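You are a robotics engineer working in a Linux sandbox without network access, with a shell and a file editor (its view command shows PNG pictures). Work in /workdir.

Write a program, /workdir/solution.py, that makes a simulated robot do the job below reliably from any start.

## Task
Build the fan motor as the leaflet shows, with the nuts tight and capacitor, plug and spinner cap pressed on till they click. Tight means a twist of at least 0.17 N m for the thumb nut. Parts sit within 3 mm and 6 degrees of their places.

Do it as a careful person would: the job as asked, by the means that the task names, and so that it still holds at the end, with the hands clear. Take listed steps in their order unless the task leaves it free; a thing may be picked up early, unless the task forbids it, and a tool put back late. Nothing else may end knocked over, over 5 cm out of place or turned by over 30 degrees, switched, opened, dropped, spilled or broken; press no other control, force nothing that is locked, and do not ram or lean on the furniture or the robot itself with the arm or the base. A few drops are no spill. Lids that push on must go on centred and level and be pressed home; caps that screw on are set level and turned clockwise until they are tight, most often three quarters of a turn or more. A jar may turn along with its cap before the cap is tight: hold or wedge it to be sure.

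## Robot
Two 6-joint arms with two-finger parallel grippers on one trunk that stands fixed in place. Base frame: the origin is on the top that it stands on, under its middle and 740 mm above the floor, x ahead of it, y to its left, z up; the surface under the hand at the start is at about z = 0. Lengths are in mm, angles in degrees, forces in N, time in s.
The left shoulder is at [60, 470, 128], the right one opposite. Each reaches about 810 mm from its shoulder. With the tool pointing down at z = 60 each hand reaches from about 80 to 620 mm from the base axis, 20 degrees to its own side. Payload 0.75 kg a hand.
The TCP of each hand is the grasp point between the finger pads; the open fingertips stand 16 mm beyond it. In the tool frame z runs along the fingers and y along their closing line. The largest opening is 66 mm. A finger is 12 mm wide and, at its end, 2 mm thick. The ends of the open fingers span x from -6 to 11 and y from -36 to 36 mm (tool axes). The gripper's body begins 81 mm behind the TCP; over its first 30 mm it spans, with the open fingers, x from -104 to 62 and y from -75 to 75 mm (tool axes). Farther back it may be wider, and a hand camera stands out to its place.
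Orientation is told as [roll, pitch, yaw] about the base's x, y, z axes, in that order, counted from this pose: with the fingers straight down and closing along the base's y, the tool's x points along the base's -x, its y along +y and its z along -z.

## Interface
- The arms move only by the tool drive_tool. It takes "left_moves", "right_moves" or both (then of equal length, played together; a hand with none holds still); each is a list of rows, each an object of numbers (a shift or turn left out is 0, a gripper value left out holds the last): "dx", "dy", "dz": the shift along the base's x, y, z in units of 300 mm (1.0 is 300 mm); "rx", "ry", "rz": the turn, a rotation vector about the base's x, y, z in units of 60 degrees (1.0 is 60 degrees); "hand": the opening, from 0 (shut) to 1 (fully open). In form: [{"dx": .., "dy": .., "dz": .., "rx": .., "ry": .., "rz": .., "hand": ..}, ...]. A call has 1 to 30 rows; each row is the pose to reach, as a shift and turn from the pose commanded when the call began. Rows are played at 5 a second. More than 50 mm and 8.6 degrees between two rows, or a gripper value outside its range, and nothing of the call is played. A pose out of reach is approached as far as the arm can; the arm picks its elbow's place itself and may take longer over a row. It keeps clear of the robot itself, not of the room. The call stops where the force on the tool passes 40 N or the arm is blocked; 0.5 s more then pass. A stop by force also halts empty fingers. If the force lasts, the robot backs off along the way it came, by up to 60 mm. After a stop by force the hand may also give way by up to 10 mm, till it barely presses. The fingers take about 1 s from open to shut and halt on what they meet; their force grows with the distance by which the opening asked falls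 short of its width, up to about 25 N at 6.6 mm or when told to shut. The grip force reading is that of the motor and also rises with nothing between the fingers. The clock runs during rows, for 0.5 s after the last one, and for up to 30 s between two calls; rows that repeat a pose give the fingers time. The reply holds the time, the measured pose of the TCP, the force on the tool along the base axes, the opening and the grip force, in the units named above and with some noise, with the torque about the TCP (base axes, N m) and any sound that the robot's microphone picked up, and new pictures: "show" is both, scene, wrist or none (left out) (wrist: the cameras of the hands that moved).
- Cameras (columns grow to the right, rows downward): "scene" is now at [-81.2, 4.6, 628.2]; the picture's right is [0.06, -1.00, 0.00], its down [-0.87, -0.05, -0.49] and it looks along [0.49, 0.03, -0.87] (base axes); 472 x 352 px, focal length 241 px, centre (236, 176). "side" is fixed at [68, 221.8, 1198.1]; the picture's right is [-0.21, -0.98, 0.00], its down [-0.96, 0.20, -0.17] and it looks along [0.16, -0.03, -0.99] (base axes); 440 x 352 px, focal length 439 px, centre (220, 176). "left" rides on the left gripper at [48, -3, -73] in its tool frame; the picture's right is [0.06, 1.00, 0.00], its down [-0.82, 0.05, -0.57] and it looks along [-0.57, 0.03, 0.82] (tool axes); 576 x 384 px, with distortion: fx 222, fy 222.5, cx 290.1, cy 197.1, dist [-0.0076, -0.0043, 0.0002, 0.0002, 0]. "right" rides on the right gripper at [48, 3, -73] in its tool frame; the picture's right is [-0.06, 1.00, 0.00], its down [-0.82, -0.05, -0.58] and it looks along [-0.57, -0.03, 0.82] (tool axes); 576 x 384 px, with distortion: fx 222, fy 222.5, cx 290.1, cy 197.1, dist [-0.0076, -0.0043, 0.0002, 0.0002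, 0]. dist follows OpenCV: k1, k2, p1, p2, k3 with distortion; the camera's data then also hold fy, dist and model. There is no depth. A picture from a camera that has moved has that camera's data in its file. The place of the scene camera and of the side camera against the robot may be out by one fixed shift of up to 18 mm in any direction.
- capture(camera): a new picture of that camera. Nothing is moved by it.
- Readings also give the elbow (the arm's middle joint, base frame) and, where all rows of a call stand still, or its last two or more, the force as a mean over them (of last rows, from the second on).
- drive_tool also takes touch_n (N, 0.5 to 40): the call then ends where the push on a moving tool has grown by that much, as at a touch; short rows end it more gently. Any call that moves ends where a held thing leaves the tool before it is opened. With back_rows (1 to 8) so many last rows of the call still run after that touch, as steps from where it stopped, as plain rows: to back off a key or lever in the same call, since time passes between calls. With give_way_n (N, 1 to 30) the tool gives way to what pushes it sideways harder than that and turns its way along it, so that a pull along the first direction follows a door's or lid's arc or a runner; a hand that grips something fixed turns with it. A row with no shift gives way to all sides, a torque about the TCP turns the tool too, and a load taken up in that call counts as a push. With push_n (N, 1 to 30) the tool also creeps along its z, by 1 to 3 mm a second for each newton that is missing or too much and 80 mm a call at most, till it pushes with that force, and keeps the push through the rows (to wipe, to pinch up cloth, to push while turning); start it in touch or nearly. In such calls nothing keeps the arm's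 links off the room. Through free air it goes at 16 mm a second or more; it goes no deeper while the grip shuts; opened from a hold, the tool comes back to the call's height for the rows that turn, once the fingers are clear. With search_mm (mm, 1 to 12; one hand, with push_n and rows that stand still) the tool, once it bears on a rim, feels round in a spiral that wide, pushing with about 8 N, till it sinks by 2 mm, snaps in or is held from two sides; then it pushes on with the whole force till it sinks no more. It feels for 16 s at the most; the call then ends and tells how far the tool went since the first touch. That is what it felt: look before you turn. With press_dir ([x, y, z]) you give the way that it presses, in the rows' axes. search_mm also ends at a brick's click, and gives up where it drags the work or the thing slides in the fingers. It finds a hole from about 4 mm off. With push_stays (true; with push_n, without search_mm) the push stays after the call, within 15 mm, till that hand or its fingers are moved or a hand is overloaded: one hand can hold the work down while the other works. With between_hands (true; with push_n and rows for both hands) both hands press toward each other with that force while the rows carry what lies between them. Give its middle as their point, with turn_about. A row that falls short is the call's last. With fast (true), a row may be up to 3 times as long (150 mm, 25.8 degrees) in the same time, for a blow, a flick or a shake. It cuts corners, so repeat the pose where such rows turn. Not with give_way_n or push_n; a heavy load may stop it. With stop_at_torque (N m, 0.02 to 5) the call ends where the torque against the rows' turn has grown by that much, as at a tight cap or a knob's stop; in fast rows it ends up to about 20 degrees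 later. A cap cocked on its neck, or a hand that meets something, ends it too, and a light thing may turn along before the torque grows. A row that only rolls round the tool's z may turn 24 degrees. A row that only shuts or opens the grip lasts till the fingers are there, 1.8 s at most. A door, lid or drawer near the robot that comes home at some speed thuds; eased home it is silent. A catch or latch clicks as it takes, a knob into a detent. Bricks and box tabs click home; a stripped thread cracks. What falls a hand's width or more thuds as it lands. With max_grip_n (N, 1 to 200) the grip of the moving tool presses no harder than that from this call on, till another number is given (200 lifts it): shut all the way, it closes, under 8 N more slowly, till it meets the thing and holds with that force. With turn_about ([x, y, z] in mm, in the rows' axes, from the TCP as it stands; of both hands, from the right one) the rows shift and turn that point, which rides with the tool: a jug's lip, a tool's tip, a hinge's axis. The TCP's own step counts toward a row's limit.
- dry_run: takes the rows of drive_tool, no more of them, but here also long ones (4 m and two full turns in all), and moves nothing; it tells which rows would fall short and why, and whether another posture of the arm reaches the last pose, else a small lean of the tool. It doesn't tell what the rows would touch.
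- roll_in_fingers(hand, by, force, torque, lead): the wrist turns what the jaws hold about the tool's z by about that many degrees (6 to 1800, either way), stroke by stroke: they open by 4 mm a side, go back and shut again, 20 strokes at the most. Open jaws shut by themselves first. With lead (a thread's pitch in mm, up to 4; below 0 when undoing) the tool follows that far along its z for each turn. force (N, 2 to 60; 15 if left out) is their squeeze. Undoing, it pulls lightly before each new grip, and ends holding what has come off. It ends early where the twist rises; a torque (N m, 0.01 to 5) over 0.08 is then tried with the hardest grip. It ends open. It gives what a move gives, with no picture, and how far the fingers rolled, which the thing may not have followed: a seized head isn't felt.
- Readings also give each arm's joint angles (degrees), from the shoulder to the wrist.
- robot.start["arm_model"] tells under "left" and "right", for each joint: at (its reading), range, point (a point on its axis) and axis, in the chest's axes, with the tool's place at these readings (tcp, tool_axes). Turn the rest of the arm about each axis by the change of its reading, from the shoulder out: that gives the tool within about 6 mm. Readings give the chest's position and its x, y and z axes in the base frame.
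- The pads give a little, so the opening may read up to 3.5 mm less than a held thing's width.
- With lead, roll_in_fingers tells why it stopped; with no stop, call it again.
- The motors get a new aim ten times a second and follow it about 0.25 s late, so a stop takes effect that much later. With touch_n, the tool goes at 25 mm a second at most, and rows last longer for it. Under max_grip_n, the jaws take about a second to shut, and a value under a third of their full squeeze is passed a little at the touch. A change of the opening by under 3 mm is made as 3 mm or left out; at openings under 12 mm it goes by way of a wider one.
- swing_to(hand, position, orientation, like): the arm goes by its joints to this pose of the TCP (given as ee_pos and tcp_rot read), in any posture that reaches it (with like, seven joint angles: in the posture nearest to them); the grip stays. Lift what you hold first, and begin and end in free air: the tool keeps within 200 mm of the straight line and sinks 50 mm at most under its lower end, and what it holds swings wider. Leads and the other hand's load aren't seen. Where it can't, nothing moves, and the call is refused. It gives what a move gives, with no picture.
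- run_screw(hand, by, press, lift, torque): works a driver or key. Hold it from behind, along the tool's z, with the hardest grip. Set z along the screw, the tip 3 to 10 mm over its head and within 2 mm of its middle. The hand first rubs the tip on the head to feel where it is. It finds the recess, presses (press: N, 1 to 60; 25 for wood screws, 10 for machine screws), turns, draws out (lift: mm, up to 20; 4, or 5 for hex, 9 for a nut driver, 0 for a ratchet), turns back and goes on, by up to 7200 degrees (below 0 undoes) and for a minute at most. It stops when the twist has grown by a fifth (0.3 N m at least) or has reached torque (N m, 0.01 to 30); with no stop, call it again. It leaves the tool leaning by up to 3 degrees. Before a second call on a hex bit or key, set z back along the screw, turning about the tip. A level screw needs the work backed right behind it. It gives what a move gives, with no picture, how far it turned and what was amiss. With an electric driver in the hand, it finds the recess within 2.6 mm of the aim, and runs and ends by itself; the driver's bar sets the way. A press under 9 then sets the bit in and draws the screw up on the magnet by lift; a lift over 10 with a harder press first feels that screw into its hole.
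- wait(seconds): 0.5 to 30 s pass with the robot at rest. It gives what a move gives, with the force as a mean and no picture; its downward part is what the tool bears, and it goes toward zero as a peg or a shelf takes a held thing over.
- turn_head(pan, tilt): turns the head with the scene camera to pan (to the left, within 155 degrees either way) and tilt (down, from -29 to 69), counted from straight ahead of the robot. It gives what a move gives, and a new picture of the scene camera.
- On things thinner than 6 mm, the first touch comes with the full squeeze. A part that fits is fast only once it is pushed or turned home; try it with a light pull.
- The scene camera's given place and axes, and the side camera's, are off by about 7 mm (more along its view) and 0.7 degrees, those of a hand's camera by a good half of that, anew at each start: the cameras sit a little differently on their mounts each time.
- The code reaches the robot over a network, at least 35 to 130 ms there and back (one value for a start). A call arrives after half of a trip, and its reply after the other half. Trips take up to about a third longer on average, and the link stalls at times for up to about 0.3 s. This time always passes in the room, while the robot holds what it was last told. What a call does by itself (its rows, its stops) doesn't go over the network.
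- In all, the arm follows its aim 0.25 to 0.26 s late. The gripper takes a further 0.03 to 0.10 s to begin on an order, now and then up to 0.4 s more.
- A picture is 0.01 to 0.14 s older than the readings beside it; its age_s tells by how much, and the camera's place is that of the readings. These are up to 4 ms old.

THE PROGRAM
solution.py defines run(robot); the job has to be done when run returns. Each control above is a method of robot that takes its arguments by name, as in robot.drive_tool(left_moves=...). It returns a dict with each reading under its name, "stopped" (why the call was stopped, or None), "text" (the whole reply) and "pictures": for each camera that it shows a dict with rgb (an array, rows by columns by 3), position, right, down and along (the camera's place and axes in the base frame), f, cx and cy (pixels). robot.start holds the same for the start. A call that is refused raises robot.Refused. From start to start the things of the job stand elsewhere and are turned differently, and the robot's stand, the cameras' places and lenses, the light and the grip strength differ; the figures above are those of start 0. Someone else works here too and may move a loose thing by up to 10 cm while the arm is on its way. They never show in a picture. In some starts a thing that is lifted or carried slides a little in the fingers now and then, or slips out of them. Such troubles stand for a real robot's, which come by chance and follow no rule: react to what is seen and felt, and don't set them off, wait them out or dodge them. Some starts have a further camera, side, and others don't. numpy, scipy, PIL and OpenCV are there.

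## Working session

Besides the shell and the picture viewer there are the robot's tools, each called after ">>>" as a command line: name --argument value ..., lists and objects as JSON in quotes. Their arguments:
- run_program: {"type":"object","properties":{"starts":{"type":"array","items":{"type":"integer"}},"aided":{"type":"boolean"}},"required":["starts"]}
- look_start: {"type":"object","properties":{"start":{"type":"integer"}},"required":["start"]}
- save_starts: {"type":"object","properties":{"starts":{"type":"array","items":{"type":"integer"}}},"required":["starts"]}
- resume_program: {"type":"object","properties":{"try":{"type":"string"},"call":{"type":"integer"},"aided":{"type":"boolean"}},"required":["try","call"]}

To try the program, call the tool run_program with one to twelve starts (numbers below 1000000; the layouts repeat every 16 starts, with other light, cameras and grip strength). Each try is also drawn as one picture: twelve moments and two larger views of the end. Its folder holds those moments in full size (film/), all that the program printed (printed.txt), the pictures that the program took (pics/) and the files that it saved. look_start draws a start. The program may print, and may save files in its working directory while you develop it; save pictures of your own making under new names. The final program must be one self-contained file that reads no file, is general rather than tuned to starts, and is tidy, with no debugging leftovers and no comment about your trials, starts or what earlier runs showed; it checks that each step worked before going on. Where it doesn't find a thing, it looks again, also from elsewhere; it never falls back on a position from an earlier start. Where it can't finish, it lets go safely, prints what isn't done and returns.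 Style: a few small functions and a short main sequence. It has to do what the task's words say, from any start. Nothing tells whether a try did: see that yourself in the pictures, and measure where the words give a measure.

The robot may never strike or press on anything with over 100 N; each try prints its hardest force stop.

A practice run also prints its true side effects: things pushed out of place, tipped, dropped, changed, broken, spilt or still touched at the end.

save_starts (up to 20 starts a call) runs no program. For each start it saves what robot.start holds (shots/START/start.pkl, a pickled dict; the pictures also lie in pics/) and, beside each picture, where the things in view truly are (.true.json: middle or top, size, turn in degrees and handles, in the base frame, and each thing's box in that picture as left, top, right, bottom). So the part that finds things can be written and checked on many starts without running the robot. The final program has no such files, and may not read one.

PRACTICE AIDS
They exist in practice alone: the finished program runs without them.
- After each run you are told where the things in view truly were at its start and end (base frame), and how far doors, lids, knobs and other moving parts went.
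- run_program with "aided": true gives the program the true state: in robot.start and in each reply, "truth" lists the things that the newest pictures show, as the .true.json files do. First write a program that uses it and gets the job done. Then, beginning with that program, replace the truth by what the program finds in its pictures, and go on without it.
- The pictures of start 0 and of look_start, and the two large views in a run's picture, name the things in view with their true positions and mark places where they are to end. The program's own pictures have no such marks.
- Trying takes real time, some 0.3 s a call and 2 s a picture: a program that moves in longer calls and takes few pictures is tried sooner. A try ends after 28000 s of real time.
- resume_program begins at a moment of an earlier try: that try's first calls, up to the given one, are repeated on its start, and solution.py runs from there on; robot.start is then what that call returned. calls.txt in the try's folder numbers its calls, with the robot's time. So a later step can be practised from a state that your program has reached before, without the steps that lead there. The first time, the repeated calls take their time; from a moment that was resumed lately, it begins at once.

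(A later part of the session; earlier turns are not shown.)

```bash
cd /workdir; cat src/a_geom.py src/c_models.py src/d_arm.py
```

```text
"""Builds the fan motor of the leaflet.

Parts are found by fitting solid models to the pictures of the hand cameras. The motor's base, which is
fixed, is the reference that corrects what the arms read. Poses are 4 x 4 matrices, lengths in mm.
"""
import collections
import contextlib
import itertools

import cv2
import numpy as np
from scipy.spatial import ConvexHull
from scipy.spatial.transform import Rotation


class Unfinished(Exception):
    """The job can't go on; the message says why."""


class Mishap(Exception):
    """A step went wrong in a way that allows another try. If a part went missing, it comes with its last pose."""

    def __init__(self, message, lost=None):
        super().__init__(message)
        self.lost = lost


# ---------------------------------------------------------------- poses

X, Y, Z = np.eye(3)


def turn(axis, degrees):
    """The pose that turns about an axis through the origin."""
    return pose(cv2.Rodrigues(np.radians(degrees) * np.asarray(axis, float))[0])


def shift(x=0.0, y=0.0, z=0.0):
    return pose(position=(x, y, z))


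def pose(rotation=np.eye(3), position=(0, 0, 0)):
    """One pose, or a stack of them."""
    result = np.zeros(np.broadcast_shapes(np.shape(rotation)[:-2], np.shape(position)[:-1]) + (4, 4))
    result[..., :3, :3], result[..., :3, 3], result[..., 3, 3] = rotation, position, 1
    return result


def inverse(p):
    return pose(p[:3, :3].T, -p[:3, :3].T @ p[:3, 3])


def apply(p, points):
    """Points moved by a pose, or by each pose of a stack."""
    moved = np.asarray(points) @ np.swapaxes(p[..., :3, :3], -1, -2)
    return moved + (p[..., None, :3, 3] if moved.ndim == p.ndim > 2 else p[..., :3, 3])


def unit(v):
    return v / (np.linalg.norm(v, axis=-1, keepdims=True) + 1e-12)


def nudged(p, step):
    """The pose shifted by step[:3] and turned about its own origin by step[3:] (radians), in the outer axes."""
    return pose(cv2.Rodrigues(np.array(step[3:], float))[0] @ p[:3, :3], p[:3, 3] + step[:3])


def difference(a, b):
    """The step that nudges pose b to pose a."""
    return np.r_[a[:3, 3] - b[:3, 3], Rotation.from_matrix(a[:3, :3] @ b[:3, :3].T).as_rotvec()]


def twist(points, axes, at):
    """How a pose at a place moves for a turn about each of these axes."""
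    return np.r_[np.cross(axes, at - points).T, axes.T]


def angle_between(a, b):
    return np.degrees(np.arccos(np.clip(unit(a) @ unit(b), -1, 1)))


def stiffness(mm, degrees, axes=np.eye(4), lever=(0, 0, 0)):
    """The information matrix of a pose that is known to so many mm and degrees, along each of these axes or all.
    The lever leads from the pose's origin to the point that this is said of."""
    both = np.kron(np.eye(2), axes[:3, :3])
    both[3:, :3] = np.cross(lever, axes[:3, :3].T).T
    return both * np.r_[np.ones(3) * mm, np.radians(np.ones(3) * degrees)] ** -2.0 @ both.T


def aimed(eye, target):
    """A pose at the eye with its z toward the target."""
    along = unit(target - eye)
    right = unit(np.cross(along, np.eye(3)[np.abs(along).argmin()]))
    return pose(np.c_[right, np.cross(along, right), along], eye)


def spread_directions(count):
    z = (np.arange(count) + 0.5) * 2 / count - 1
    angle = np.arange(count) * np.pi * (3 - np.sqrt(5))
    return np.c_[np.c_[np.cos(angle), np.sin(angle)] * np.sqrt(1 - z * z)[:, None], z]


def onto(a, b):
    """The shortest turn that brings one direction onto another."""
    axis = np.cross(a, b)
    return turn(unit(axis) if np.linalg.norm(axis) > 1e-6 else aimed(0 * a, a)[:3, 0], angle_between(a, b))


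# ---------------------------------------------------------------- the things, upright and with their foot at the origin

QUARTERS = [turn(Z, angle) for angle in (0, 90, 180, 270)]
STUD = 41.72
LOOP = np.array([shift(z=28) @ turn(Y, -angle) @ shift(6.8) for angle in range(0, 181, 30)])


def polygon(apothem, sides, count, phase=0.0):
    """A regular polygon as so many points, evenly spread in angle."""
    a = 2 * np.pi * np.arange(count) / count
    off_middle = (a - np.radians(phase) + np.pi / sides) % (2 * np.pi / sides) - np.pi / sides
    return np.c_[np.cos(a), np.sin(a)] * (apothem / np.cos(off_middle))[:, None]


def frame(x, y, rim, z0, z1, paint):
    """A rectangular wall around a hollow of these half widths."""
    return wall(rectangle(-x, x, -y, y), rectangle(-x - rim, x + rim, -y - rim, y + rim), z0, z1, paint)


def base_model():
    outer, inner = polygon(50.9, 12, 48, 15), polygon(39.9, 8, 48)
    loops = ((0 * outer, 17.6), (outer, 17.6), (outer, 40.1), (inner, 40.1), (inner, 24.1), (0 * inner, 24.1))
    stud = tube(0, 8.5, 10, 40.3, 'grey', 16) + tube(0, 2.9, 40.3, 108, 'steel', 12)
    bolt = prism(polygon(4.2, 6, 6, 30), 10, 13, 'steel')
    return (box(-75, 75, -80, 80, 0, 10, 'plate') + loft([np.c_[o, np.full(48, z)] for o, z in loops], 'grey')
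            + tube(15.6, 17.8, 24.1, 28.1, 'grey') + placed(placed(stud, shift(STUD, STUD)), *QUARTERS)
            + placed(frame(12.3, 6.3, 2.8, 24.1, 33.1, 'white'), shift(y=85)) + box(-18, 18, 50, 98, 19, 24.1, 'grey')
            + placed(frame(19.5, 8.6, 2.1, 24.1, 32.6, 'black'), shift(y=-85)) + box(-21.8, 21.8, -98, -50, 19, 24.1, 'grey')
            + placed(bolt, *[shift(x, y) for x in (-66.2, 66.2) for y in (-71.1, 71.1)]))


def board_model():
    pockets = placed(frame(15, 7.5, 3.7, 12, 19.6, 'wood'), *[shift(91, 106.3 - 55.5 * n) for n in range(4)])
    return (box(-117, 117, -135.2, 135.2, 0, 12, 'wood') + placed(tube(5.6, 15.8, 12, 21.5, 'wood'), shift(21.3, -105.6))
            + pockets + placed(frame(20, 8.7, 3.7, 12, 19.6, 'wood'), shift(90, -112.8)))


def leaflet_model():
    """A sheet that leans back by 30 degrees on its stand, with its lower edge along y."""
    return loft([np.c_[rectangle(max(z - 12, 0) * 0.577, 170, -218, 218), np.full(4, z)]
                 for z in np.arange(0, 290, 12)] + [np.tile([170, 0, 288], (4, 1))], 'white')


def yoke_model():
    eighth = [(47, 0), (47, 7.4), (40, 4.4), (40, 10.5), (40, 16.57), (36.1, 20.47), (32.19, 24.38)]
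    quarter = np.array(eighth + [(28.28, 28.28)] + [(y, x) for x, y in eighth[:0:-1]])
    inner = np.concatenate([quarter @ q[:2, :2].T for q in QUARTERS])
    lug = placed(tube(3.35, 8.2, 0, 26, 'iron', 20), shift(STUD, STUD))
    return wall(inner, polygon(52, 1000, len(inner)), 0, 26, 'iron') + placed(lug, *QUARTERS)


def pole_model(paint):
    """The dovetail points along x."""
    a = np.radians(np.linspace(-33.2, 33.2, 7))
    back, face = (np.c_[np.cos(a) * r - 32.6, np.sin(a) * r] for r in (25.9, 22.5))
    outer, inner = ([(x, 0), (x, top), (-x, top), (-x, 0)] for x, top in ((6.6, 51), (5.4, 49.8)))
    return (placed(strip(outer, inner, -13.8, 13.8, paint), turn(X, 90)) + box(-5.4, 5.4, -12, 12, 2.2, 47.8, 'copper')
            + prism(np.array([(6.6, -4.1), (13.9, -6.7), (13.9, 6.7), (6.6, 4.1)]), 11.4, 37.5, 'iron')
            + strip(back, face, 11.4, 37.5, 'iron'))


def rotor_model():
    body = [(5, 13), (19.15, 13), (19.15, 16), (20.6, 16), (20.6, 43), (19.15, 43), (19.15, 46), (5, 46)]
    shaft = [(5, 92.6), (4, 92.6), (4, 141), (3.7, 141.6), (3, 142), (0, 142)]
    return lathe([(0, 0), (5, 0), *body, *shaft], ['steel'] * 4 + ['iron'] * 3 + ['grey'] * 2 + ['steel'] * 6)


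def bearing_model():
    profile = [(5.1, 0), (8, 0), (12.35, 0), (14.8, 0), (14.8, 9), (12.35, 9), (8, 9), (5.4, 9), (5.1, 0)]
    return lathe(profile, ['steel', 'black', 'steel', 'steel'] * 2, 32)


def shield_model():
    hub = lathe([(7.8, 30.9), (15.4, 30.9), (15.4, 22.3), (19.9, 22.3), (19.9, 39), (7.8, 39), (7.8, 30.9)], 'grey', 32)
    arm = box(19.4, 51.7, -4.7, 4.7, 25.6, 30.7, 'grey') + placed(tube(3.35, 7.8, 0, 31.1, 'grey', 20), shift(59))
    return hub + tube(47.9, 52.2, 25.3, 30.6, 'grey', 48) + placed(placed(arm, turn(Z, 45)), *QUARTERS)


def nut_model():
    return lathe([(3.2, 0), (6, 0), (6, 4.5), (11.5, 4.5), (11.5, 14.6), (3.2, 14.6), (3.2, 0)], 'brass')


def capacitor_model():
    label = box(-15.4, 15.4, 7.7, 7.8, 20.5, 26.5, 'steel')
    return box(-18.8, 18.8, -7.7, 7.7, 0.15, 29.85, 'black') + placed(label, QUARTERS[0], QUARTERS[2])


def impeller_model():
    half = np.array([(19.3, 10.4, 7.6), (42.5, 30.9, 8.7), (67.5, 44, 8.1), (81.5, 40.2, 6.7), (100.2, 15.2, 2.4)])
    edge = np.r_[half * [1, -1, -1], half[::-1]] + 13 * Z
    spine = edge * [0.99, 0, 0] + 13 * Z
    blade = loft([spine - Z, edge - Z, edge + Z, spine + Z], 'blue')
    return tube(4.2, 21, 0, 26, 'blue', 32) + placed(blade, *[turn(Z, a) for a in (0, 120, 240)])


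def cap_model():
    return lathe([(0, 12), (4, 12), (4, 0), (13, 0), (13, 12), (11.7, 18), (6.2, 23), (0, 23)], 'white')


def finger_corners(gap):
    """The corners of the convex pieces that make up both fingers, in the tool's axes."""
    sections = ((16, -1.6, 8.1, 0, 1.8), (-30, -18.2, 21, 4.6, 18.4), (-55, -27, 28, 7, 27),
                (-48, -20, 24, 6, 42), (-70, -28, 31, 7, 42))
    loops = [np.c_[rectangle(*section[1:]) + (0, gap / 2), np.full(4, section[0])] for section in sections]
    return [np.concatenate(piece) * [1, side, 1] for piece in (loops[:3], loops[3:]) for side in (1, -1)]


FINGER = Solid([skin for corners in finger_corners(0)[::2] for skin in loft(corners.reshape(-1, 4, 3)[::-1], 'black')], 50)


class Kind(Solid):
    """A kind of thing. It looks the same after so many turns about its axis, and some kinds upside down as well;
    its twins are the other half turns, which it may be mistaken for. It can rest with each of the given directions
    pointing down. A mass is given, in kg, where it matters. Limp skins show, but bear nothing."""

    def __init__(self, name, skins, turns=1, flips=False, rests=(-Z,), spacing=1.5, mass=0.0, limp=()):
        super().__init__([*skins, *limp], spacing)
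        firm = Solid(skins, spacing) if limp else self
        self.name, self.round, self.mass, self.corners, self.middle = name, turns == ROUND, mass, firm.corners, firm.middle
        over = shift(*self.middle * Z) @ turn(X, 180) @ shift(*-self.middle * Z)
        self.alike = np.array([turn(Z, 360 * n / turns) @ p for p in (np.eye(4), over)[:1 + flips] for n in range(turns)])
        self.twins = [p for p in (turn(Z, 180), over, over @ turn(Z, 180)) if not any(np.allclose(p, same) for same in self.alike)]
        self.downs, self.rests = np.array(rests), [onto(down, -Z) for down in rests]
        self.hull = np.r_[self.corners[ConvexHull(self.corners).vertices], firm.points[evenly(np.ones(len(firm.points)), 40)]]


ROUND = 24
BASE = Kind('base', base_model(), spacing=3)
BOARD = Kind('board', board_model(), spacing=3)
LEAFLET = Kind('leaflet', leaflet_model(), spacing=50)
BEARING = Kind('bearing', bearing_model(), ROUND, True, (-Z, X))
YOKE = Kind('stator yoke', yoke_model(), 4, True, spacing=2, mass=0.55)
RED_POLE = Kind('red pole', pole_model('red'), rests=(-Z, Z, X, -X, Y, -Y))
YELLOW_POLE = Kind('yellow pole', pole_model('yellow'), rests=(-Z, Z, X, -X, Y, -Y))
ROTOR = Kind('rotor', rotor_model(), ROUND, rests=(-Z, X), spacing=2, mass=0.45)
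SPACER = Kind('spacer', tube(5.2, 9, 0, 14, 'brass'), ROUND, True, (-Z, X))
SHIELD = Kind('end shield', shield_model(), 4, rests=(-Z, Z), spacing=2)
NUT = Kind('thumb nut', nut_model(), ROUND, rests=(-Z, Z, X))
PLUG = Kind('plug', box(-11.85, 11.85, -5.75, 5.75, 0.15, 27.85, 'white'), 2, rests=(-Z, Z, X, Y),
            limp=loft(apply(LOOP, ring(1.2, 0, 12)), 'blue'))
CAPACITOR = Kind('capacitor', capacitor_model(), 2, rests=(-Z, Z, X, Y))
COLLAR = Kind('drive collar', tube(4.3, 10.9, 0, 10, 'black'), ROUND, True, (-Z, X))
IMPELLER = Kind('impeller', impeller_model(), 3, True, spacing=3)
CAP = Kind('spinner cap', cap_model(), ROUND, rests=(-Z, Z, X))


# ---------------------------------------------------------------- arms

UPPER_ARM, FOREARM, WRIST_TO_TCP = np.array([59.55, 0, 300]), 300.0, 199.7
JOINT_RANGES = np.array([(-170, 170), (-100, 67), (16, 174), (-150, 150), (10, 123), (-172, 172)])
# Degrees that each joint sags for a mm of lever of the elbow, the wrist, the tool and a load of 1 kg, and degrees
# that it trails unloaded.
SAG = np.array([(0, 0, 0, 0), (7, 14, 11, 20), (0, 11, 3, 11), (0, 0, 21, 50), (0, 0, 21, 50), (0, 0, 0, 0)]) / 1e4
FRICTION = np.array([0.18, 0.42, 0.25, 0.18, 0.2, 0.25])
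SHOULDER = np.eye(6)[1]
FINGERS_DOWN = pose(np.diag([-1.0, 1, -1]))


def read_pose(reply, side):
    angles = Rotation.from_euler('xyz', reply[side + '_tcp_rot'], degrees=True)
    return pose(angles.as_matrix(), reply[side + '_ee_pos']) @ FINGERS_DOWN


def camera_pose(picture):
    u, _, v = np.linalg.svd(np.transpose([picture['right'], picture['down'], picture['along']]))
    return pose(u @ v, picture['position'])


class Arm:
    """One arm. Its joints sag under their commands and trail them as they move, so the commands lead by as much."""

    def __init__(self, robot, side):
        self.robot, self.side, self.sign = robot, side, 1 if side == 'left' else -1
        self.shoulder = np.add(robot.start['arm_model'][side]['point'][1], robot.start['chest position']).round()
        self.offsets, self.white, self.clicked = np.zeros(6), None, False
        self.load, self.held_gap, self.fetched_from, self.shunned = None, 0, None, []
        self.note(robot.start)
        self.lead = self.lead_for(self.joints, 0)
        self.mount = inverse(self.tool) @ camera_pose(robot.start['pictures'][side])

    def note(self, reply):
        self.reply = reply
        self.joints = self.solve(read_pose(reply, self.side))[0] + self.offsets
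        self.gap = reply[self.side + '_finger_gap']
        self.push = reply[self.side + '_ft_force'][2]
        self.clicked |= any(sound in reply.get('heard', '') for sound in ('click', 'snap'))

    @property
    def tool(self):
        return self.chain(self.joints)[0]

    def chain(self, joints):
        """The tool's pose at these joint angles, and a point and a direction of each joint's axis."""
        axes = (-self.sign * Z, Y, Y, -self.sign * X, Y, -self.sign * X)
        links = (0 * X, UPPER_ARM, FOREARM * X, 0 * X, 0 * X, WRIST_TO_TCP * X)
        frame, points, directions = shift(*self.shoulder), [], []
        for angle, axis, link in zip(joints - np.array([0, 0, 90, 0, 0, 0]), axes, links):
            points.append(frame[:3, 3])
            directions.append(frame[:3, :3] @ axis)
            frame = frame @ turn(axis, angle) @ shift(*link)
        return frame @ turn(Y, 90), np.array(points), np.array(directions)

    def solve(self, tools):
        """The joint angles for one tool pose or a stack of them, and how many degrees of range each has to spare."""
        x, y, z = np.moveaxis(tools[..., :3, 3] - WRIST_TO_TCP * tools[..., :3, 2] - self.shoulder, -1, 0)
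        upper, kink = np.linalg.norm(UPPER_ARM), np.arctan2(UPPER_ARM[0], UPPER_ARM[2])
        bend = np.arccos(np.clip((x * x + y * y + z * z - upper ** 2 - FOREARM ** 2) / (2 * upper * FOREARM), -1, 1))
        lean = np.arctan2(np.hypot(x, y), z) - np.arctan2(FOREARM * np.sin(bend), upper + FOREARM * np.cos(bend))
        heading = np.arctan2(y, x)
        forearm = Rotation.from_euler('yz', np.stack([lean + bend - np.pi / 2, heading], -1).reshape(-1, 2))
        m = np.swapaxes(forearm.as_matrix(), 1, 2).reshape(tools[..., :3, :3].shape) @ tools[..., :3, :3]
        joints = np.degrees(np.stack([
            -self.sign * heading, lean - kink, bend + kink, -self.sign * np.arctan2(m[..., 1, 2], -m[..., 2, 2]),
            np.arccos(m[..., 0, 2].clip(-1, 1)), -self.sign * np.arctan2(m[..., 0, 1], -m[..., 0, 0])], -1))
        return joints, np.minimum(joints - JOINT_RANGES[:, 0], JOINT_RANGES[:, 1] - joints).min(axis=-1)

    def line(self, goal, joints):
        """Joint angles along the straight line to a tool pose, from where these joint angles put the tool."""
        start = self.chain(joints)[0]
        step = difference(goal, start)
        count = int(max(np.linalg.norm(step[:3]) / 20, np.degrees(np.linalg.norm(step[3:])) / 8)) + 1
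        path = self.solve(np.array([nudged(start, step * n / count) for n in range(1, count + 1)]))[0]
        return list(np.unwrap(np.r_[[joints], path], period=360, axis=0)[1:])

    def lead_for(self, joints, ways):
        """How far the command lies from these joint angles while each joint moves up (1) or down (-1) or rests (0)."""
        tool, pivots, axes = self.chain(joints)
        load, mass = (apply(tool, self.load.middle), self.load.kind.mass) if self.load else (tool[:3, 3], 0)
        levers = np.cross(axes[:, None], np.array([pivots[2], pivots[3], tool[:3, 3], load]) - pivots[:, None]) @ -Z
        sag = (SAG * levers) @ [1, 1, 1, mass]
        return ways * (FRICTION + 0.45 * np.abs(sag)) - sag

    def within_friction(self, factor):
        return self.lead.clip(self.lead_for(self.joints, -factor), self.lead_for(self.joints, factor))

    def commands(self, path, speed):
        """Joint commands that take the joints along a path at up to so many mm a second, and the way that each
        joint moves last. The first command only takes up the friction."""
        result, ways = [], np.zeros(6)
        for last, joints in zip([self.joints, *path], path):
            turned = np.where(np.abs(joints - last) > 0.05, np.sign(joints - last), ways)
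            if not result or np.any(turned != ways):
                result.append(last + self.lead_for(last, 0.7 * turned))
            ways, gone = turned, difference(self.chain(joints)[0], self.chain(last)[0])
            count = int(max(np.linalg.norm(gone[:3]) / (speed / 5), np.degrees(np.linalg.norm(gone[3:])) / 7.5)) + 1
            result += list(np.linspace(result[-1], joints + self.lead_for(joints, ways), count + 1)[1:])
        return result, ways

    def send(self, commands, opening=None, **options):
        """One call that plays joint commands, or none; tells whether it was stopped."""
        poses = [self.chain(joints - self.offsets)[0] for joints in [self.joints + self.lead, *commands]]
        steps = [difference(goal, poses[0]) / np.repeat([300, np.pi / 3], 3) for goal in poses[1:]]
        rows = [dict(zip(('dx', 'dy', 'dz', 'rx', 'ry', 'rz'), step.tolist())) for step in steps] or [{}, {}]
        if opening is not None:
            rows = [dict(row, hand=min(opening / 66, 1)) for row in rows]
        command = commands[-1] if len(commands) else self.joints + self.lead
        try:
            self.note(self.robot.drive_tool(**{self.side + '_moves': rows}, **options))
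        except self.robot.Refused as refusal:
            self.lead = self.lead_for(self.joints, 0)
            raise Mishap(f'a move was refused ({refusal})')
        self.lead, stopped = command - self.joints, self.reply['stopped']
        if 'out of reach' in self.reply['text']:
            self.lead = self.within_friction(1)
        if stopped:
            self.lead = self.lead_for(self.joints, -0.7 * SHOULDER) * ('the measured one' not in stopped)
        if self.load and self.gap < self.held_gap - 3:
            load, self.load = self.load, None
            raise Mishap(f'the {load.kind.name} slipped out of the fingers', Part(load.kind, self.tool @ load.at))
        return bool(stopped)

    def drive(self, path, speed=200, touching=False, show='none', **options):
        """Takes the joints along a path and tells whether they were stopped. A move through free air also shows how
        far the commands truly lead."""
        (commands, ways), chunk = self.commands(path, speed), 22
        if 'touch_n' in options:
            self.send([commands.pop(0)])
        commands += commands[-1:] * (show != 'none')
        for first in range(0, len(commands), chunk):
            if self.send(commands[first:first + chunk], show=show if first + chunk >= len(commands) else 'none', **options):
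                return True
        if not touching:
            self.lead += np.where(ways, 0.6 * (self.lead_for(self.joints, ways) - self.lead), 0)
            self.lead = self.within_friction(1.4)
        return False

    def move(self, goal, **options):
        """A straight line to a tool pose."""
        return self.drive(self.line(goal, self.joints), **options)

    def touch(self, goal, force=10, speed=25):
        """A straight line to a tool pose that ends where the hand bears on something; tells whether it does."""
        return self.move(goal, touching=True, touch_n=force, speed=speed)

    def feel(self, goal):
        """Like touch, but a touch only counts if it comes twice in one place, as friction feels much the same."""
        for _ in range(4):
            before = self.tool
            if not self.touch(goal):
                return False
            if np.linalg.norm((self.tool - before)[:3, 3]) < 2.5:
                break
        return True

    def roll(self, angle, speed=115, **options):
        """Turns the last joint alone to an angle, at so many degrees a second; tells whether it was stopped. The first
        row is a pure roll, as a stop on torque goes by its axis; then the other joints ease off."""
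        start, eased = self.joints + self.lead, self.joints + self.within_friction(0.4)
        angles = np.linspace(start[5], angle, int(abs(angle - start[5]) / (speed / 5)) + 2)[1:]
        return self.send([np.r_[(eased if n else start)[:5], angle] for n, angle in enumerate(angles)], **options)

    def grip(self, opening, **options):
        self.send([], opening, **options)

    def trim(self, goal, point, tolerance, tries=3):
        """Works off what friction leaves of the way to a tool pose, as seen at a point in the tool's axes. Small
        errors go by the shoulder and the wrist alone, whose moves scatter least."""
        used, scale = [1, 3, 4, 5], np.array([1, 1, 1, 50])
        for number in range(tries):
            tool, pivots, axes = self.chain(self.joints)
            here = apply(tool, point)
            slopes = twist(pivots, axes, here)[[0, 1, 2, 5]][:, used] * scale[:, None]
            step = np.linalg.solve(slopes, np.r_[apply(goal, point) - here, difference(goal, tool)[5]] * scale)
            sizes = np.abs(step) * np.linalg.norm(slopes, axis=0)
            needed = sizes > np.maximum(tolerance * (1 + number / 4), [1, 0, 0, 0])
            log('    trim off', apply(goal, point) - here, 'tilt', difference(goal, tool)[3:] * 57.3, 'lead', self.lead - self.lead_for(self.joints, 0), 'push', self.push)
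            if not needed.any():
                return
            if sizes[1:3].max() > 2.5:
                self.move(goal, speed=40)
            else:
                self.drive([self.joints + np.degrees(step * needed) @ np.eye(6)[used]])

    def dipped(self, joints, mm):
        """The joint angles at which a turn of the shoulder alone has lowered the tool by so many mm."""
        return joints + SHOULDER * np.degrees(mm / np.linalg.norm((self.chain(joints)[0][:3, 3] - self.shoulder)[:2]))
```

```bash
cd /workdir; cat src/h_plan.py src/i_bench.py
```

```text
# ---------------------------------------------------------------- grips, and room for the hand

TIP = 16
PADS = np.array([3.25, 0, 12.0])
APPROACH = 36
SPARE_OPENING = 10
YAWS = np.array([turn(Z, yaw) for yaw in range(0, 360, 30)])
MAST = Solid(tube(0, 34, 0, 700, 'black'), 50)

Grips = collections.namedtuple('Grips', 'holds widths leans halfway costs')


def pinch(height, width, depths, heading=0, radius=0, cost=0.0, leans=(0, 143)):
    """Grips on a point of a thing, closing along its y turned by a heading. The fingertips go by each of the depths
    beyond the point, and the hand leans from the thing's axis by so many degrees at least and at most."""
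    point = turn(Z, heading) @ shift(0, radius, height)
    return [(point @ turn(Y, lean) @ half @ FINGERS_DOWN @ shift(-PADS[0], 0, depth - TIP), width, abs(lean),
             35 < abs(lean) < 55, cost + 0.4 * n) for lean in np.arange(-180, 180, 7.5) if leans[0] <= abs(lean) <= leans[1]
            for half in QUARTERS[::2] for n, depth in enumerate(depths)]


def endwise(length, depth):
    """Grips on both ends of a thing that lies on its side."""
    return [(turn(Z, angle) @ shift(z=length / 2) @ turn(X, 90) @ half @ FINGERS_DOWN @ shift(-PADS[0], 0, depth - TIP), length, 90, False, 2.0)
            for angle in range(0, 360, 15) for half in QUARTERS[::2]]


def grips(*pinches):
    return Grips(*map(np.array, zip(*itertools.chain(*pinches))))


POLE_GRIPS = grips(*[pinch(height, 13.2, (depth,), 90, leans=leans) for height, depth, leans in
                     ((44.5, 1.5, (0, 25)), (47.2, 3, (30, 60)), (47.2, -4, (65, 90)), (3.8, -4, (90, 115)), (3.8, 2, (120, 143)))],
                   pinch(44.5, 27.6, (3, -1), cost=0.5), endwise(51, 3))
GRIPS = {
    BEARING: grips(pinch(6.5, 30, (1.6,), leans=(0, 30)), pinch(5, 30, (2.5, 1), leans=(35, 90)), endwise(9, 3)),
    YOKE: grips(pinch(17, 27.2, (8,), -45, 53.6, leans=(0, 30))),
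    RED_POLE: POLE_GRIPS,
    YELLOW_POLE: POLE_GRIPS,
    ROTOR: grips(pinch(128, 8, (8,), leans=(0, 30)), pinch(34, 41.6, (6,), cost=1, leans=(45, 90))),
    SPACER: grips(pinch(7, 18, (3, 1)), endwise(14, 4)),
    SHIELD: grips(pinch(32, 39.8, (6,), leans=(0, 15))),
    NUT: grips(pinch(9.5, 23, (3.5, 1)), endwise(14.6, 4)),
    PLUG: grips(pinch(20, 24, (4, 1, -1.5), 90), pinch(20, 11.6, (4,), cost=0.3), endwise(28, 4)),
    CAPACITOR: grips(pinch(21, 38, (5, 2, 0), 90), pinch(21, 15.6, (5,), cost=0.3), endwise(30, 4)),
    COLLAR: grips(pinch(5.5, 22, (2.8, 1)), endwise(10, 4)),
    IMPELLER: grips(pinch(22, 42, (4.5,), -95, leans=(0, 15))),
    CAP: grips(pinch(8, 26, (4, 1)), endwise(23, 5)),
}


def hand_shape():
    """Points on the hand, each with the way it goes as the hand opens, in groups. Each group comes with the margins
    in mm, to the side and below, from those that it must keep to those that it had better keep."""
    def spaced(corners, step=8):
        lines = [np.linspace(a, b, int(np.linalg.norm(a - b, axis=-1).max() / step) + 2) for a, b in zip(corners, corners[1:])]
        return np.concatenate([line[:-1] for line in lines] + [corners[-1:]])

    def shell(*spans):
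        points = np.array(list(itertools.product(*(np.linspace(a, b, (b - a) // 13 + 2) for a, b in spans))))
        return points[np.isin(points[:, 0], spans[0]) | np.isin(points[:, 1], spans[1]) | (points[:, 2] == spans[2][1])]

    loops = [loop for corners in finger_corners(0.01) for loop in spaced(corners.reshape(-1, 4, 3))]
    fingers = np.concatenate([spaced(np.r_[loop, loop[:1]], 8 if loop[0, 2] < -10 else 4)[:-1] for loop in loops])
    ways, low = np.sign(fingers) * Y / 2, fingers[:, 2] > -10
    body = np.concatenate([shell((-38, 30), (-75, 75), (-110, -81)), shell((-105, -38), (-27, 27), (-145, -88)),
                           shell((30, 62), (-14, 14), (-110, -66)), *[ring(50, z, 10) for z in (-160, -200, -240)]])
    return [(((-1.5, -2.5), (0, -1.2), (1.5, 0.7), (3, 0.7), (6, 0.7)), fingers[low], ways[low]),
            (((0, -1), (1.5, 1), (3, 1.5), (6, 2), (12, 3)), fingers[~low], ways[~low]),
            (((3, -1), (6, 2), (9, 4.5), (12, 8), (24, 13)), body, 0 * body)]


HAND = hand_shape()


def costs(arm, tools, openings, relief):
    """How awkward each of these tool poses is; infinite where it is out of reach or the hand has no room."""
    shape = tools.shape[:-2]
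    tools, openings = tools.reshape(-1, 4, 4), np.broadcast_to(openings, shape).ravel()
    total = np.where((tools[:, 2, 2] < -0.5) & (np.abs(tools[:, 2, 1]) < 0.5), 1 + tools[:, 2, 2] + 2 * np.abs(tools[:, 2, 1]), np.inf)
    fine = np.flatnonzero(np.isfinite(total))
    if len(fine):
        joints, spare = arm.solve(tools[fine])
        spare = np.minimum(spare, arm.solve(tools[fine] @ shift(z=-APPROACH))[1])
        total[fine] += np.where(spare < 2, np.inf, (14 - spare).clip(0) / 10)
        total[fine] += np.abs(joints - arm.joints).max(axis=1) / 400 + np.abs(joints[:, 3]) / 200
    for shunned in arm.shunned:
        total += 3 * (np.linalg.norm((tools - shunned)[:, :3] * [80, 80, 80, 1], axis=(1, 2)) < 45)
    for margins, points, ways in HAND:
        fine = np.flatnonzero(np.isfinite(total))
        for chunk in np.array_split(fine, len(fine) // 400 + 1):
            spots = apply(np.float32(tools[chunk]), np.float32(points + ways * openings[chunk, None, None]))
            cells = relief.cells(spots)
            for (aside, below), cost in zip(margins, (np.inf, 15, 4, 0.6, 0.25)):
                total[chunk[np.any(relief.grown(aside)[cells] + below > spots[..., 2], axis=-1)]] += cost
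    return total.reshape(shape)


def roomy(arm, tool, openings, relief):
    """The widest of these openings that isn't awkward at a tool pose."""
    openings = np.minimum(openings, 66)
    return openings[np.argmin(costs(arm, np.array([tool] * len(openings)), openings, relief) - openings / 60)]


def via(arm, end, height, pull):
    """The highest tool pose within reach, up to a height, over a spot so many mm nearer the shoulder than a pose."""
    inward = pull * unit((arm.shoulder - end[:3, 3]) * [1, 1, 0])
    rungs = np.array([shift(*inward + up * Z) @ end for up in np.linspace(max(height - end[2, 3], 0), 0, 12)] + [end])
    joints, spare = arm.solve(rungs)
    fine = (spare > 0) & (np.abs(joints[:, 5] - joints[-1, 5]) < 90)
    return rungs[fine.argmax()] if fine.any() else end


def route(arm, goal, relief, floor):
    """Joint angles along a short way to a tool pose that keeps the hand and its load clear of things, and that
    crosses the table no lower than the floor. Near the mast it may swing out round it."""
    points = np.concatenate([points + ways * arm.gap for _, points, ways in HAND]
                            + ([apply(arm.load.at, arm.load.kind.hull)] if arm.load else []))
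    ends, best = (arm.tool, goal), (np.inf, None)
    swings = (0, 10, 22) if max(arm.joints[0], arm.solve(goal)[0][0]) > 78 else (0,)
    for detour, height, pull, swing in sorted((height + 2 * pull + 6 * swing, height, pull, swing) for height in range(0, 360, 30)
                                              for pull in (0, 30, 90) for swing in swings):
        if detour / 100 > best[0] or 0 < height <= min(end[2, 3] for end in ends):
            continue
        first, second = (via(arm, end, height, pull) for end in ends)
        up, joints = arm.line(first, arm.joints), arm.solve(second)[0]
        count = int(max(np.abs(joints - up[-1]).max() / 5, np.linalg.norm(first - second) / 15, swing)) + 2
        across = np.linspace(up[-1], joints, count)
        across[:, 0] -= swing * np.sin(np.linspace(0, np.pi, count))
        path = up + list(across) + arm.line(goal, joints)
        spots = apply(np.array([arm.chain(angles)[0] for angles in path]), points)
        cost = detour / 100 + sum(weight * np.any(relief.under(spots, margin) + margin > spots[..., 2], axis=1).sum()
                                  for margin, weight in ((0, 30), (6, 3), (13.5, 0.5)))
        if np.linalg.norm((ends[0] - goal)[:2, 3]) > 40:
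            too_low = (floor - spots[len(up):len(up) + count, :, 2].min(axis=1)).clip(0)
            cost += too_low.max() / 50 + too_low.mean() / 20
        best = min(best, (cost, path), key=lambda pair: pair[0])
    return best[1]


def resting(kind):
    """The poses in which a kind of thing can be set down with its middle over the origin; the upright ones first."""
    alike = kind.alike[::ROUND // 2] if kind.round else kind.alike
    turned = [rest @ same for rest in kind.rests for same in alike]
    poses = [shift(*-apply(at, kind.middle)[:2], -apply(at, kind.hull)[:, 2].min()) @ at for at in turned]
    return np.array(poses), np.arange(len(poses)) < len(alike)


def free_spots(arms, relief, radius, near):
    """Poses on flat tops with room for a thing of this radius that these arms reach, and what each costs."""
    flat = (relief.heights < 12.5) & (cv2.dilate(relief.heights, None) == cv2.erode(relief.heights, None))
    grid = np.mgrid[110:440:6, -150:440:6, :1].reshape(3, -1).T * 1.0
    room = cv2.distanceTransform(np.uint8(flat), cv2.DIST_L2, 5)[relief.cells(grid)] * relief.CELL - radius
    cost = np.where(room > 3, (45 - room).clip(0) / 20, np.inf) + np.linalg.norm(grid - near, axis=1) / 300
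    cost += sum(relief.under(grid, margin) > 95 for margin in (60, 110))
    for arm in arms:
        reach = np.linalg.norm((grid - arm.shoulder)[:, :2], axis=1)
        cost += ((reach - 520).clip(0) / 50) ** 2 + (260 - reach).clip(0) / 30
    chosen = []
    while len(chosen) < 10 and np.isfinite(cost.min()):
        spot = grid[cost.argmin()]
        chosen.append((shift(*spot[:2], relief.under(spot)), cost.min()))
        cost[np.linalg.norm(grid - spot, axis=1) < 35] = np.inf
    if not chosen:
        raise Unfinished('there is no free spot to put a part down')
    return map(np.array, zip(*chosen))


# ---------------------------------------------------------------- the bench and what lies on it

def hand_pose(x, y, z, yaw=0, tilt=0):
    return shift(x, y, z) @ turn(Z, yaw) @ turn(Y, -tilt) @ FINGERS_DOWN


PARKED = {'left': hand_pose(250, 420, 260, -20), 'right': hand_pose(250, -400, 260, 20)}
OVERVIEW = {
    'left': ((310, 170, 220, 0, 5), (310, 30, 210, 0, 10), (160, 20, 210, 0, 0), (240, 90, 210, -90, 10),
             (290, 230, 210, -90, 20), (330, 190, 210, -180, 0), (280, 90, 210, 80, 0), (150, 170, 220, 0, -10),
             (260, 340, 220, 0, -5), (330, 500, 220, 0, 0)),
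    'right': ((320, -260, 220, 0, 5), (150, -220, 220, 0, -10), (300, -200, 210, -80, 0), (300, -60, 210, 0, 10),
              (230, 20, 210, 45, 25), (270, 30, 210, 85, 25), (320, -50, 210, 130, 15)),
}
SURE, LIKELY = 0.6, 0.48
TABLE = (30, -480), (640, 720)
LOOKS = np.array([turn(Y, tilt) @ FINGERS_DOWN @ shift(-8, 0, -away) for away in (85, 130, 190) for tilt in (0, 20, -20)])

# The paints that give some kinds away, and the inner and outer radius of the ring that these paints fill.
LARGE_KINDS = (((IMPELLER,), ('blue',), 0, 86), ((YOKE,), ('iron', 'black', 'grey'), 39, 54),
               ((SHIELD,), ('grey', 'steel', 'white'), 45, 54), ((ROTOR,), ('steel', 'grey', 'iron'), 0, 21))
SMALL_KINDS = (((RED_POLE, YELLOW_POLE), ('red', 'copper'), 0, 12), ((YELLOW_POLE, NUT, SPACER), ('brass', 'yellow'), 0, 9),
               ((BEARING, PLUG, CAP, CAPACITOR, COLLAR), ('white', 'grey', 'steel', 'black', 'iron'), 0, 15))


class Bench:
    """The two arms, and what is known of the table: fixed things, built-in parts, loose parts and other clutter."""

    def __init__(self, robot, needed):
        self.left, self.right = self.arms = Arm(robot, 'left'), Arm(robot, 'right')
        self.needed, self.working = collections.Counter(needed), self.left
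        self.fixed, self.leaflets, self.built, self.loose, self.lost = {}, [], [], [], []
        self.clutter, self.bumps = 160, 0

    def things(self, but=()):
        return [*self.fixed.items(), *[(part.kind, part.at) for part in self.leaflets + self.built + self.loose if part not in but]]

    def near(self, spot, but=()):
        """The known things close enough to a spot to hide it or show behind it."""
        return [(kind, at) for kind, at in self.things(but) if np.linalg.norm((at[:3, 3] - spot)[:2]) < kind.radius + 70]

    def relief(self, but=()):
        """What the hand keeps clear of; a lost part may still be where it was."""
        lost = [(part.kind, part.at) for part in self.lost if part.kind in self.missing()]
        return Relief([(MAST, np.eye(4)), *self.things(but), *lost], self.clutter)

    def ground(self):
        return Relief([*self.fixed.items(), *[(part.kind, part.at) for part in self.built]])

    def missing(self):
        return self.needed - collections.Counter(part.kind for part in self.loose + self.built + [arm.load for arm in self.arms] if part)

    def go(self, arm, goal, **options):
        """Takes a hand to a pose over whatever is in the way, or may have been put there; the other hand makes room."""
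        if arm is not self.working:
            self.go(self.working, PARKED[self.working.side])
            self.working = arm
        tallest = max(kind.corners[:, 2].max() for kind in [RED_POLE, *self.missing(), *[part.kind for part in self.loose]])
        if arm.drive(route(arm, goal, self.relief(), tallest + 25 + 50 * min(self.bumps, 2)), **options):
            self.bumps += 1
            arm.move(shift(z=30) @ arm.tool)
            raise Mishap('the hand met something on its way')
        if np.linalg.norm((arm.tool - goal)[:3, 3]) > 60:
            arm.shunned.append(goal)
            raise Mishap('the arm could not get past the robot itself')

    def look(self, arm, goal, **options):
        self.go(arm, goal, show='wrist', **options)
        return seen_by(arm)

    def look_at(self, spot, views):
        """A close view of a spot, from another side than the views that there are."""
        relief, choices = self.relief(), []
        tools = shift(*spot + 12 * Z) @ YAWS[:, None] @ LOOKS
        rays = apply(tools.reshape(-1, 4, 4), self.left.mount[:3, 3]) - (spot + 12 * Z)
        sight = spot + 12 * Z + rays[:, None] * np.linspace(0.15, 0.8, 14)[:, None]
        cost = np.linalg.norm(rays, axis=1) / 60 + 2 * np.any(relief.under(sight) > sight[..., 2].clip(70), axis=1)
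        cost += 3 * (relief.under(tools[..., :3, 3], 75) > tools[..., 2, 3] - 2 * TIP).ravel()
        for view in close_views(views, spot):
            cost += 3 * (1 - np.linalg.norm(unit(rays) - unit(view.at[:3, 3] - spot), axis=1) / 0.45).clip(0)
        for arm in self.arms:
            total = cost + costs(arm, tools @ shift(z=10), 66, relief).ravel() + 1.5 * (arm is not self.working)
            choices.append((total.min(), arm, tools.reshape(-1, 4, 4)[total.argmin()]))
        total, arm, tool = min(choices, key=lambda choice: choice[0])
        return [self.look(arm, tool, opening=66)] if np.isfinite(total) else []

    def look_closer(self, spots, views):
        """More views, till each spot shows in two close ones."""
        views, waiting = list(views), [spot for spot in spots for _ in range(2)]
        while waiting:
            arm = self.working
            spot = waiting.pop(np.argmin([np.linalg.norm(spot - arm.tool[:3, 3]) + 900 * (arm.sign * spot[1] < -40) for spot in waiting]))
            if len(close_views(views, spot)) < 2:
                views += self.look_at(spot, views)
        return views

    def overview(self):
        """Views of the whole table, from a little elsewhere each time."""
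        views, aside = [], shift(*RANDOM.uniform(-20, 20, 2) * bool(self.fixed), 30 * bool(self.built))
        for arm in sorted(self.arms, key=lambda arm: arm.sign):
            views += [self.look(arm, aside @ hand_pose(*place), opening=66) for place in OVERVIEW[arm.side]]
            arm.white = np.median([view.table for view in views if view.arm is arm], axis=0)
        for view in views:
            view.table = view.table_colour(view.arm.white)
        return views

    def survey(self):
        """Looks the whole table over for the parts that are missing or in doubt."""
        views = self.overview()
        if not self.fixed:
            self.fixed = Calibration(self.arms, views).places
            self.leaflets = [Part(LEAFLET, at) for at in Hints(views, self.things(), (340, -800), TABLE[1], 4).leaflets()]
        self.loose = [part for part in self.loose if part.quality > SURE]
        hints = Hints(views, self.things(), *TABLE)
        self.take_stock(hints, views, LARGE_KINDS)
        self.clutter = hints.heights()
        spots = itertools.islice(hints.spots(self.missing_paints(), 0, 12), self.missing().total() + 6)
        views = self.look_closer(spots, views)
        hints = Hints(views, self.things(), *TABLE)
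        self.take_stock(hints, views, LARGE_KINDS + SMALL_KINDS)
        self.clutter = hints.heights()

    def take_inventory(self):
        """Surveys the table till all parts are known, as one may be moved meanwhile; doubtful ones get another look."""
        for _ in range(3):
            self.survey()
            for part in [part for part in self.loose if part.quality < SURE]:
                self.loose.remove(part)
                self.search(part)
            log('INVENTORY', len(self.loose), 'missing', [kind.name for kind in self.missing()])
            if not self.missing():
                return

    def search(self, lost):
        """Looks for a part that has gone missing: on the motor if it last was there, then farther and farther around."""
        spot, views, ground = lost.middle * [1, 1, 0], [], self.ground()
        self.lost = [Part(lost.kind, ground.settle(lost.kind, lost.at))]
        if ground.under(spot, 9) > 22:
            views = self.look_closer([self.lost[0].middle], [])
            seen = [track(lost.kind, view, at, stiffness(3, 5), self.near(spot)) for view in views for at in (lost.at, self.lost[0].at)]
            log('  on the motor', np.array([part.quality for part in seen]))
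            self.loose += sorted((part for part in seen if part.quality > SURE - 0.05), key=lambda part: part.quality)[-1:]
        for radius, count in ((0, 1), (85, 4), (175, 6)):
            if self.missing():
                for at in YAWS[::len(YAWS) // count]:
                    views += self.look_at(spot + radius * at[:3, 0], views)
                bounds = np.clip(spot[:2] + np.outer([-1, 1], max(radius, 60) + 90), (-120, TABLE[0][1]), TABLE[1])
                hints = Hints(views, self.things(), *bounds)
                views = self.look_closer(itertools.islice(hints.spots(self.missing_paints(), 0, 12), 2 + count // 6), views)
                self.take_stock(Hints(views, self.things(), *bounds), views, LARGE_KINDS + SMALL_KINDS)

    def missing_paints(self):
        return {paint for kinds, paints, _, _ in LARGE_KINDS + SMALL_KINDS if set(kinds) & set(self.missing()) for paint in paints}

    def take_stock(self, hints, views, groups):
        """Adds the missing parts of these groups that the views show."""
        ground, leaflets = self.ground(), Relief([(part.kind, part.at) for part in self.leaflets])
        for part in self.loose:
            hints.forget(part.kind, part.at)
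        found = []
        for kinds, *marks in groups:
            wanted = collections.Counter({kind: self.missing()[kind] for kind in kinds})
            for spot in itertools.islice(hints.spots(*marks), wanted.total() + 6):
                if not +wanted:
                    break
                parts = [part for part in recognise(kinds, views, spot, ground, self.near(spot))
                         if part.quality > LIKELY and leaflets.under(part.middle) < 30]
                log('  spot', spot[:2], *[f'{p.kind.name} q {p.quality:.2f} ev {p.evidence:.0f} {p.middle.round()} t{angle_between(p.at[:3, 2], Z):.0f};' for p in parts[:2]])
                if parts and (parts[0].quality > SURE + 0.05 or any(map(parts[0].overlaps, found))):
                    hints.forget(parts[0].kind, parts[0].at)
                    wanted[parts[0].kind] -= parts[0].quality > SURE
                found += parts
        found = [part for part in found if all(part.evidence > 0.75 * other.evidence for other in found if part.overlaps(other))]
        for part in sorted(found, key=lambda part: -part.quality - np.log(abs(part.evidence))):
            if self.missing()[part.kind] and not any(map(part.overlaps, self.loose)):
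                self.loose.append(part)
                hints.forget(part.kind, part.at)


def seen_by(arm):
    pictures = arm.reply['pictures'] or arm.robot.capture(camera=arm.side)['pictures']
    return View(arm, pictures[arm.side])


def close_views(views, spot):
    near = [view for view in views if np.linalg.norm(view.at[:3, 3] - spot) < 235 and view.shows(spot + 15 * DIRECTIONS[70::5]).all()]
    return best_views(near, spot, 15, 2) if near else []
```

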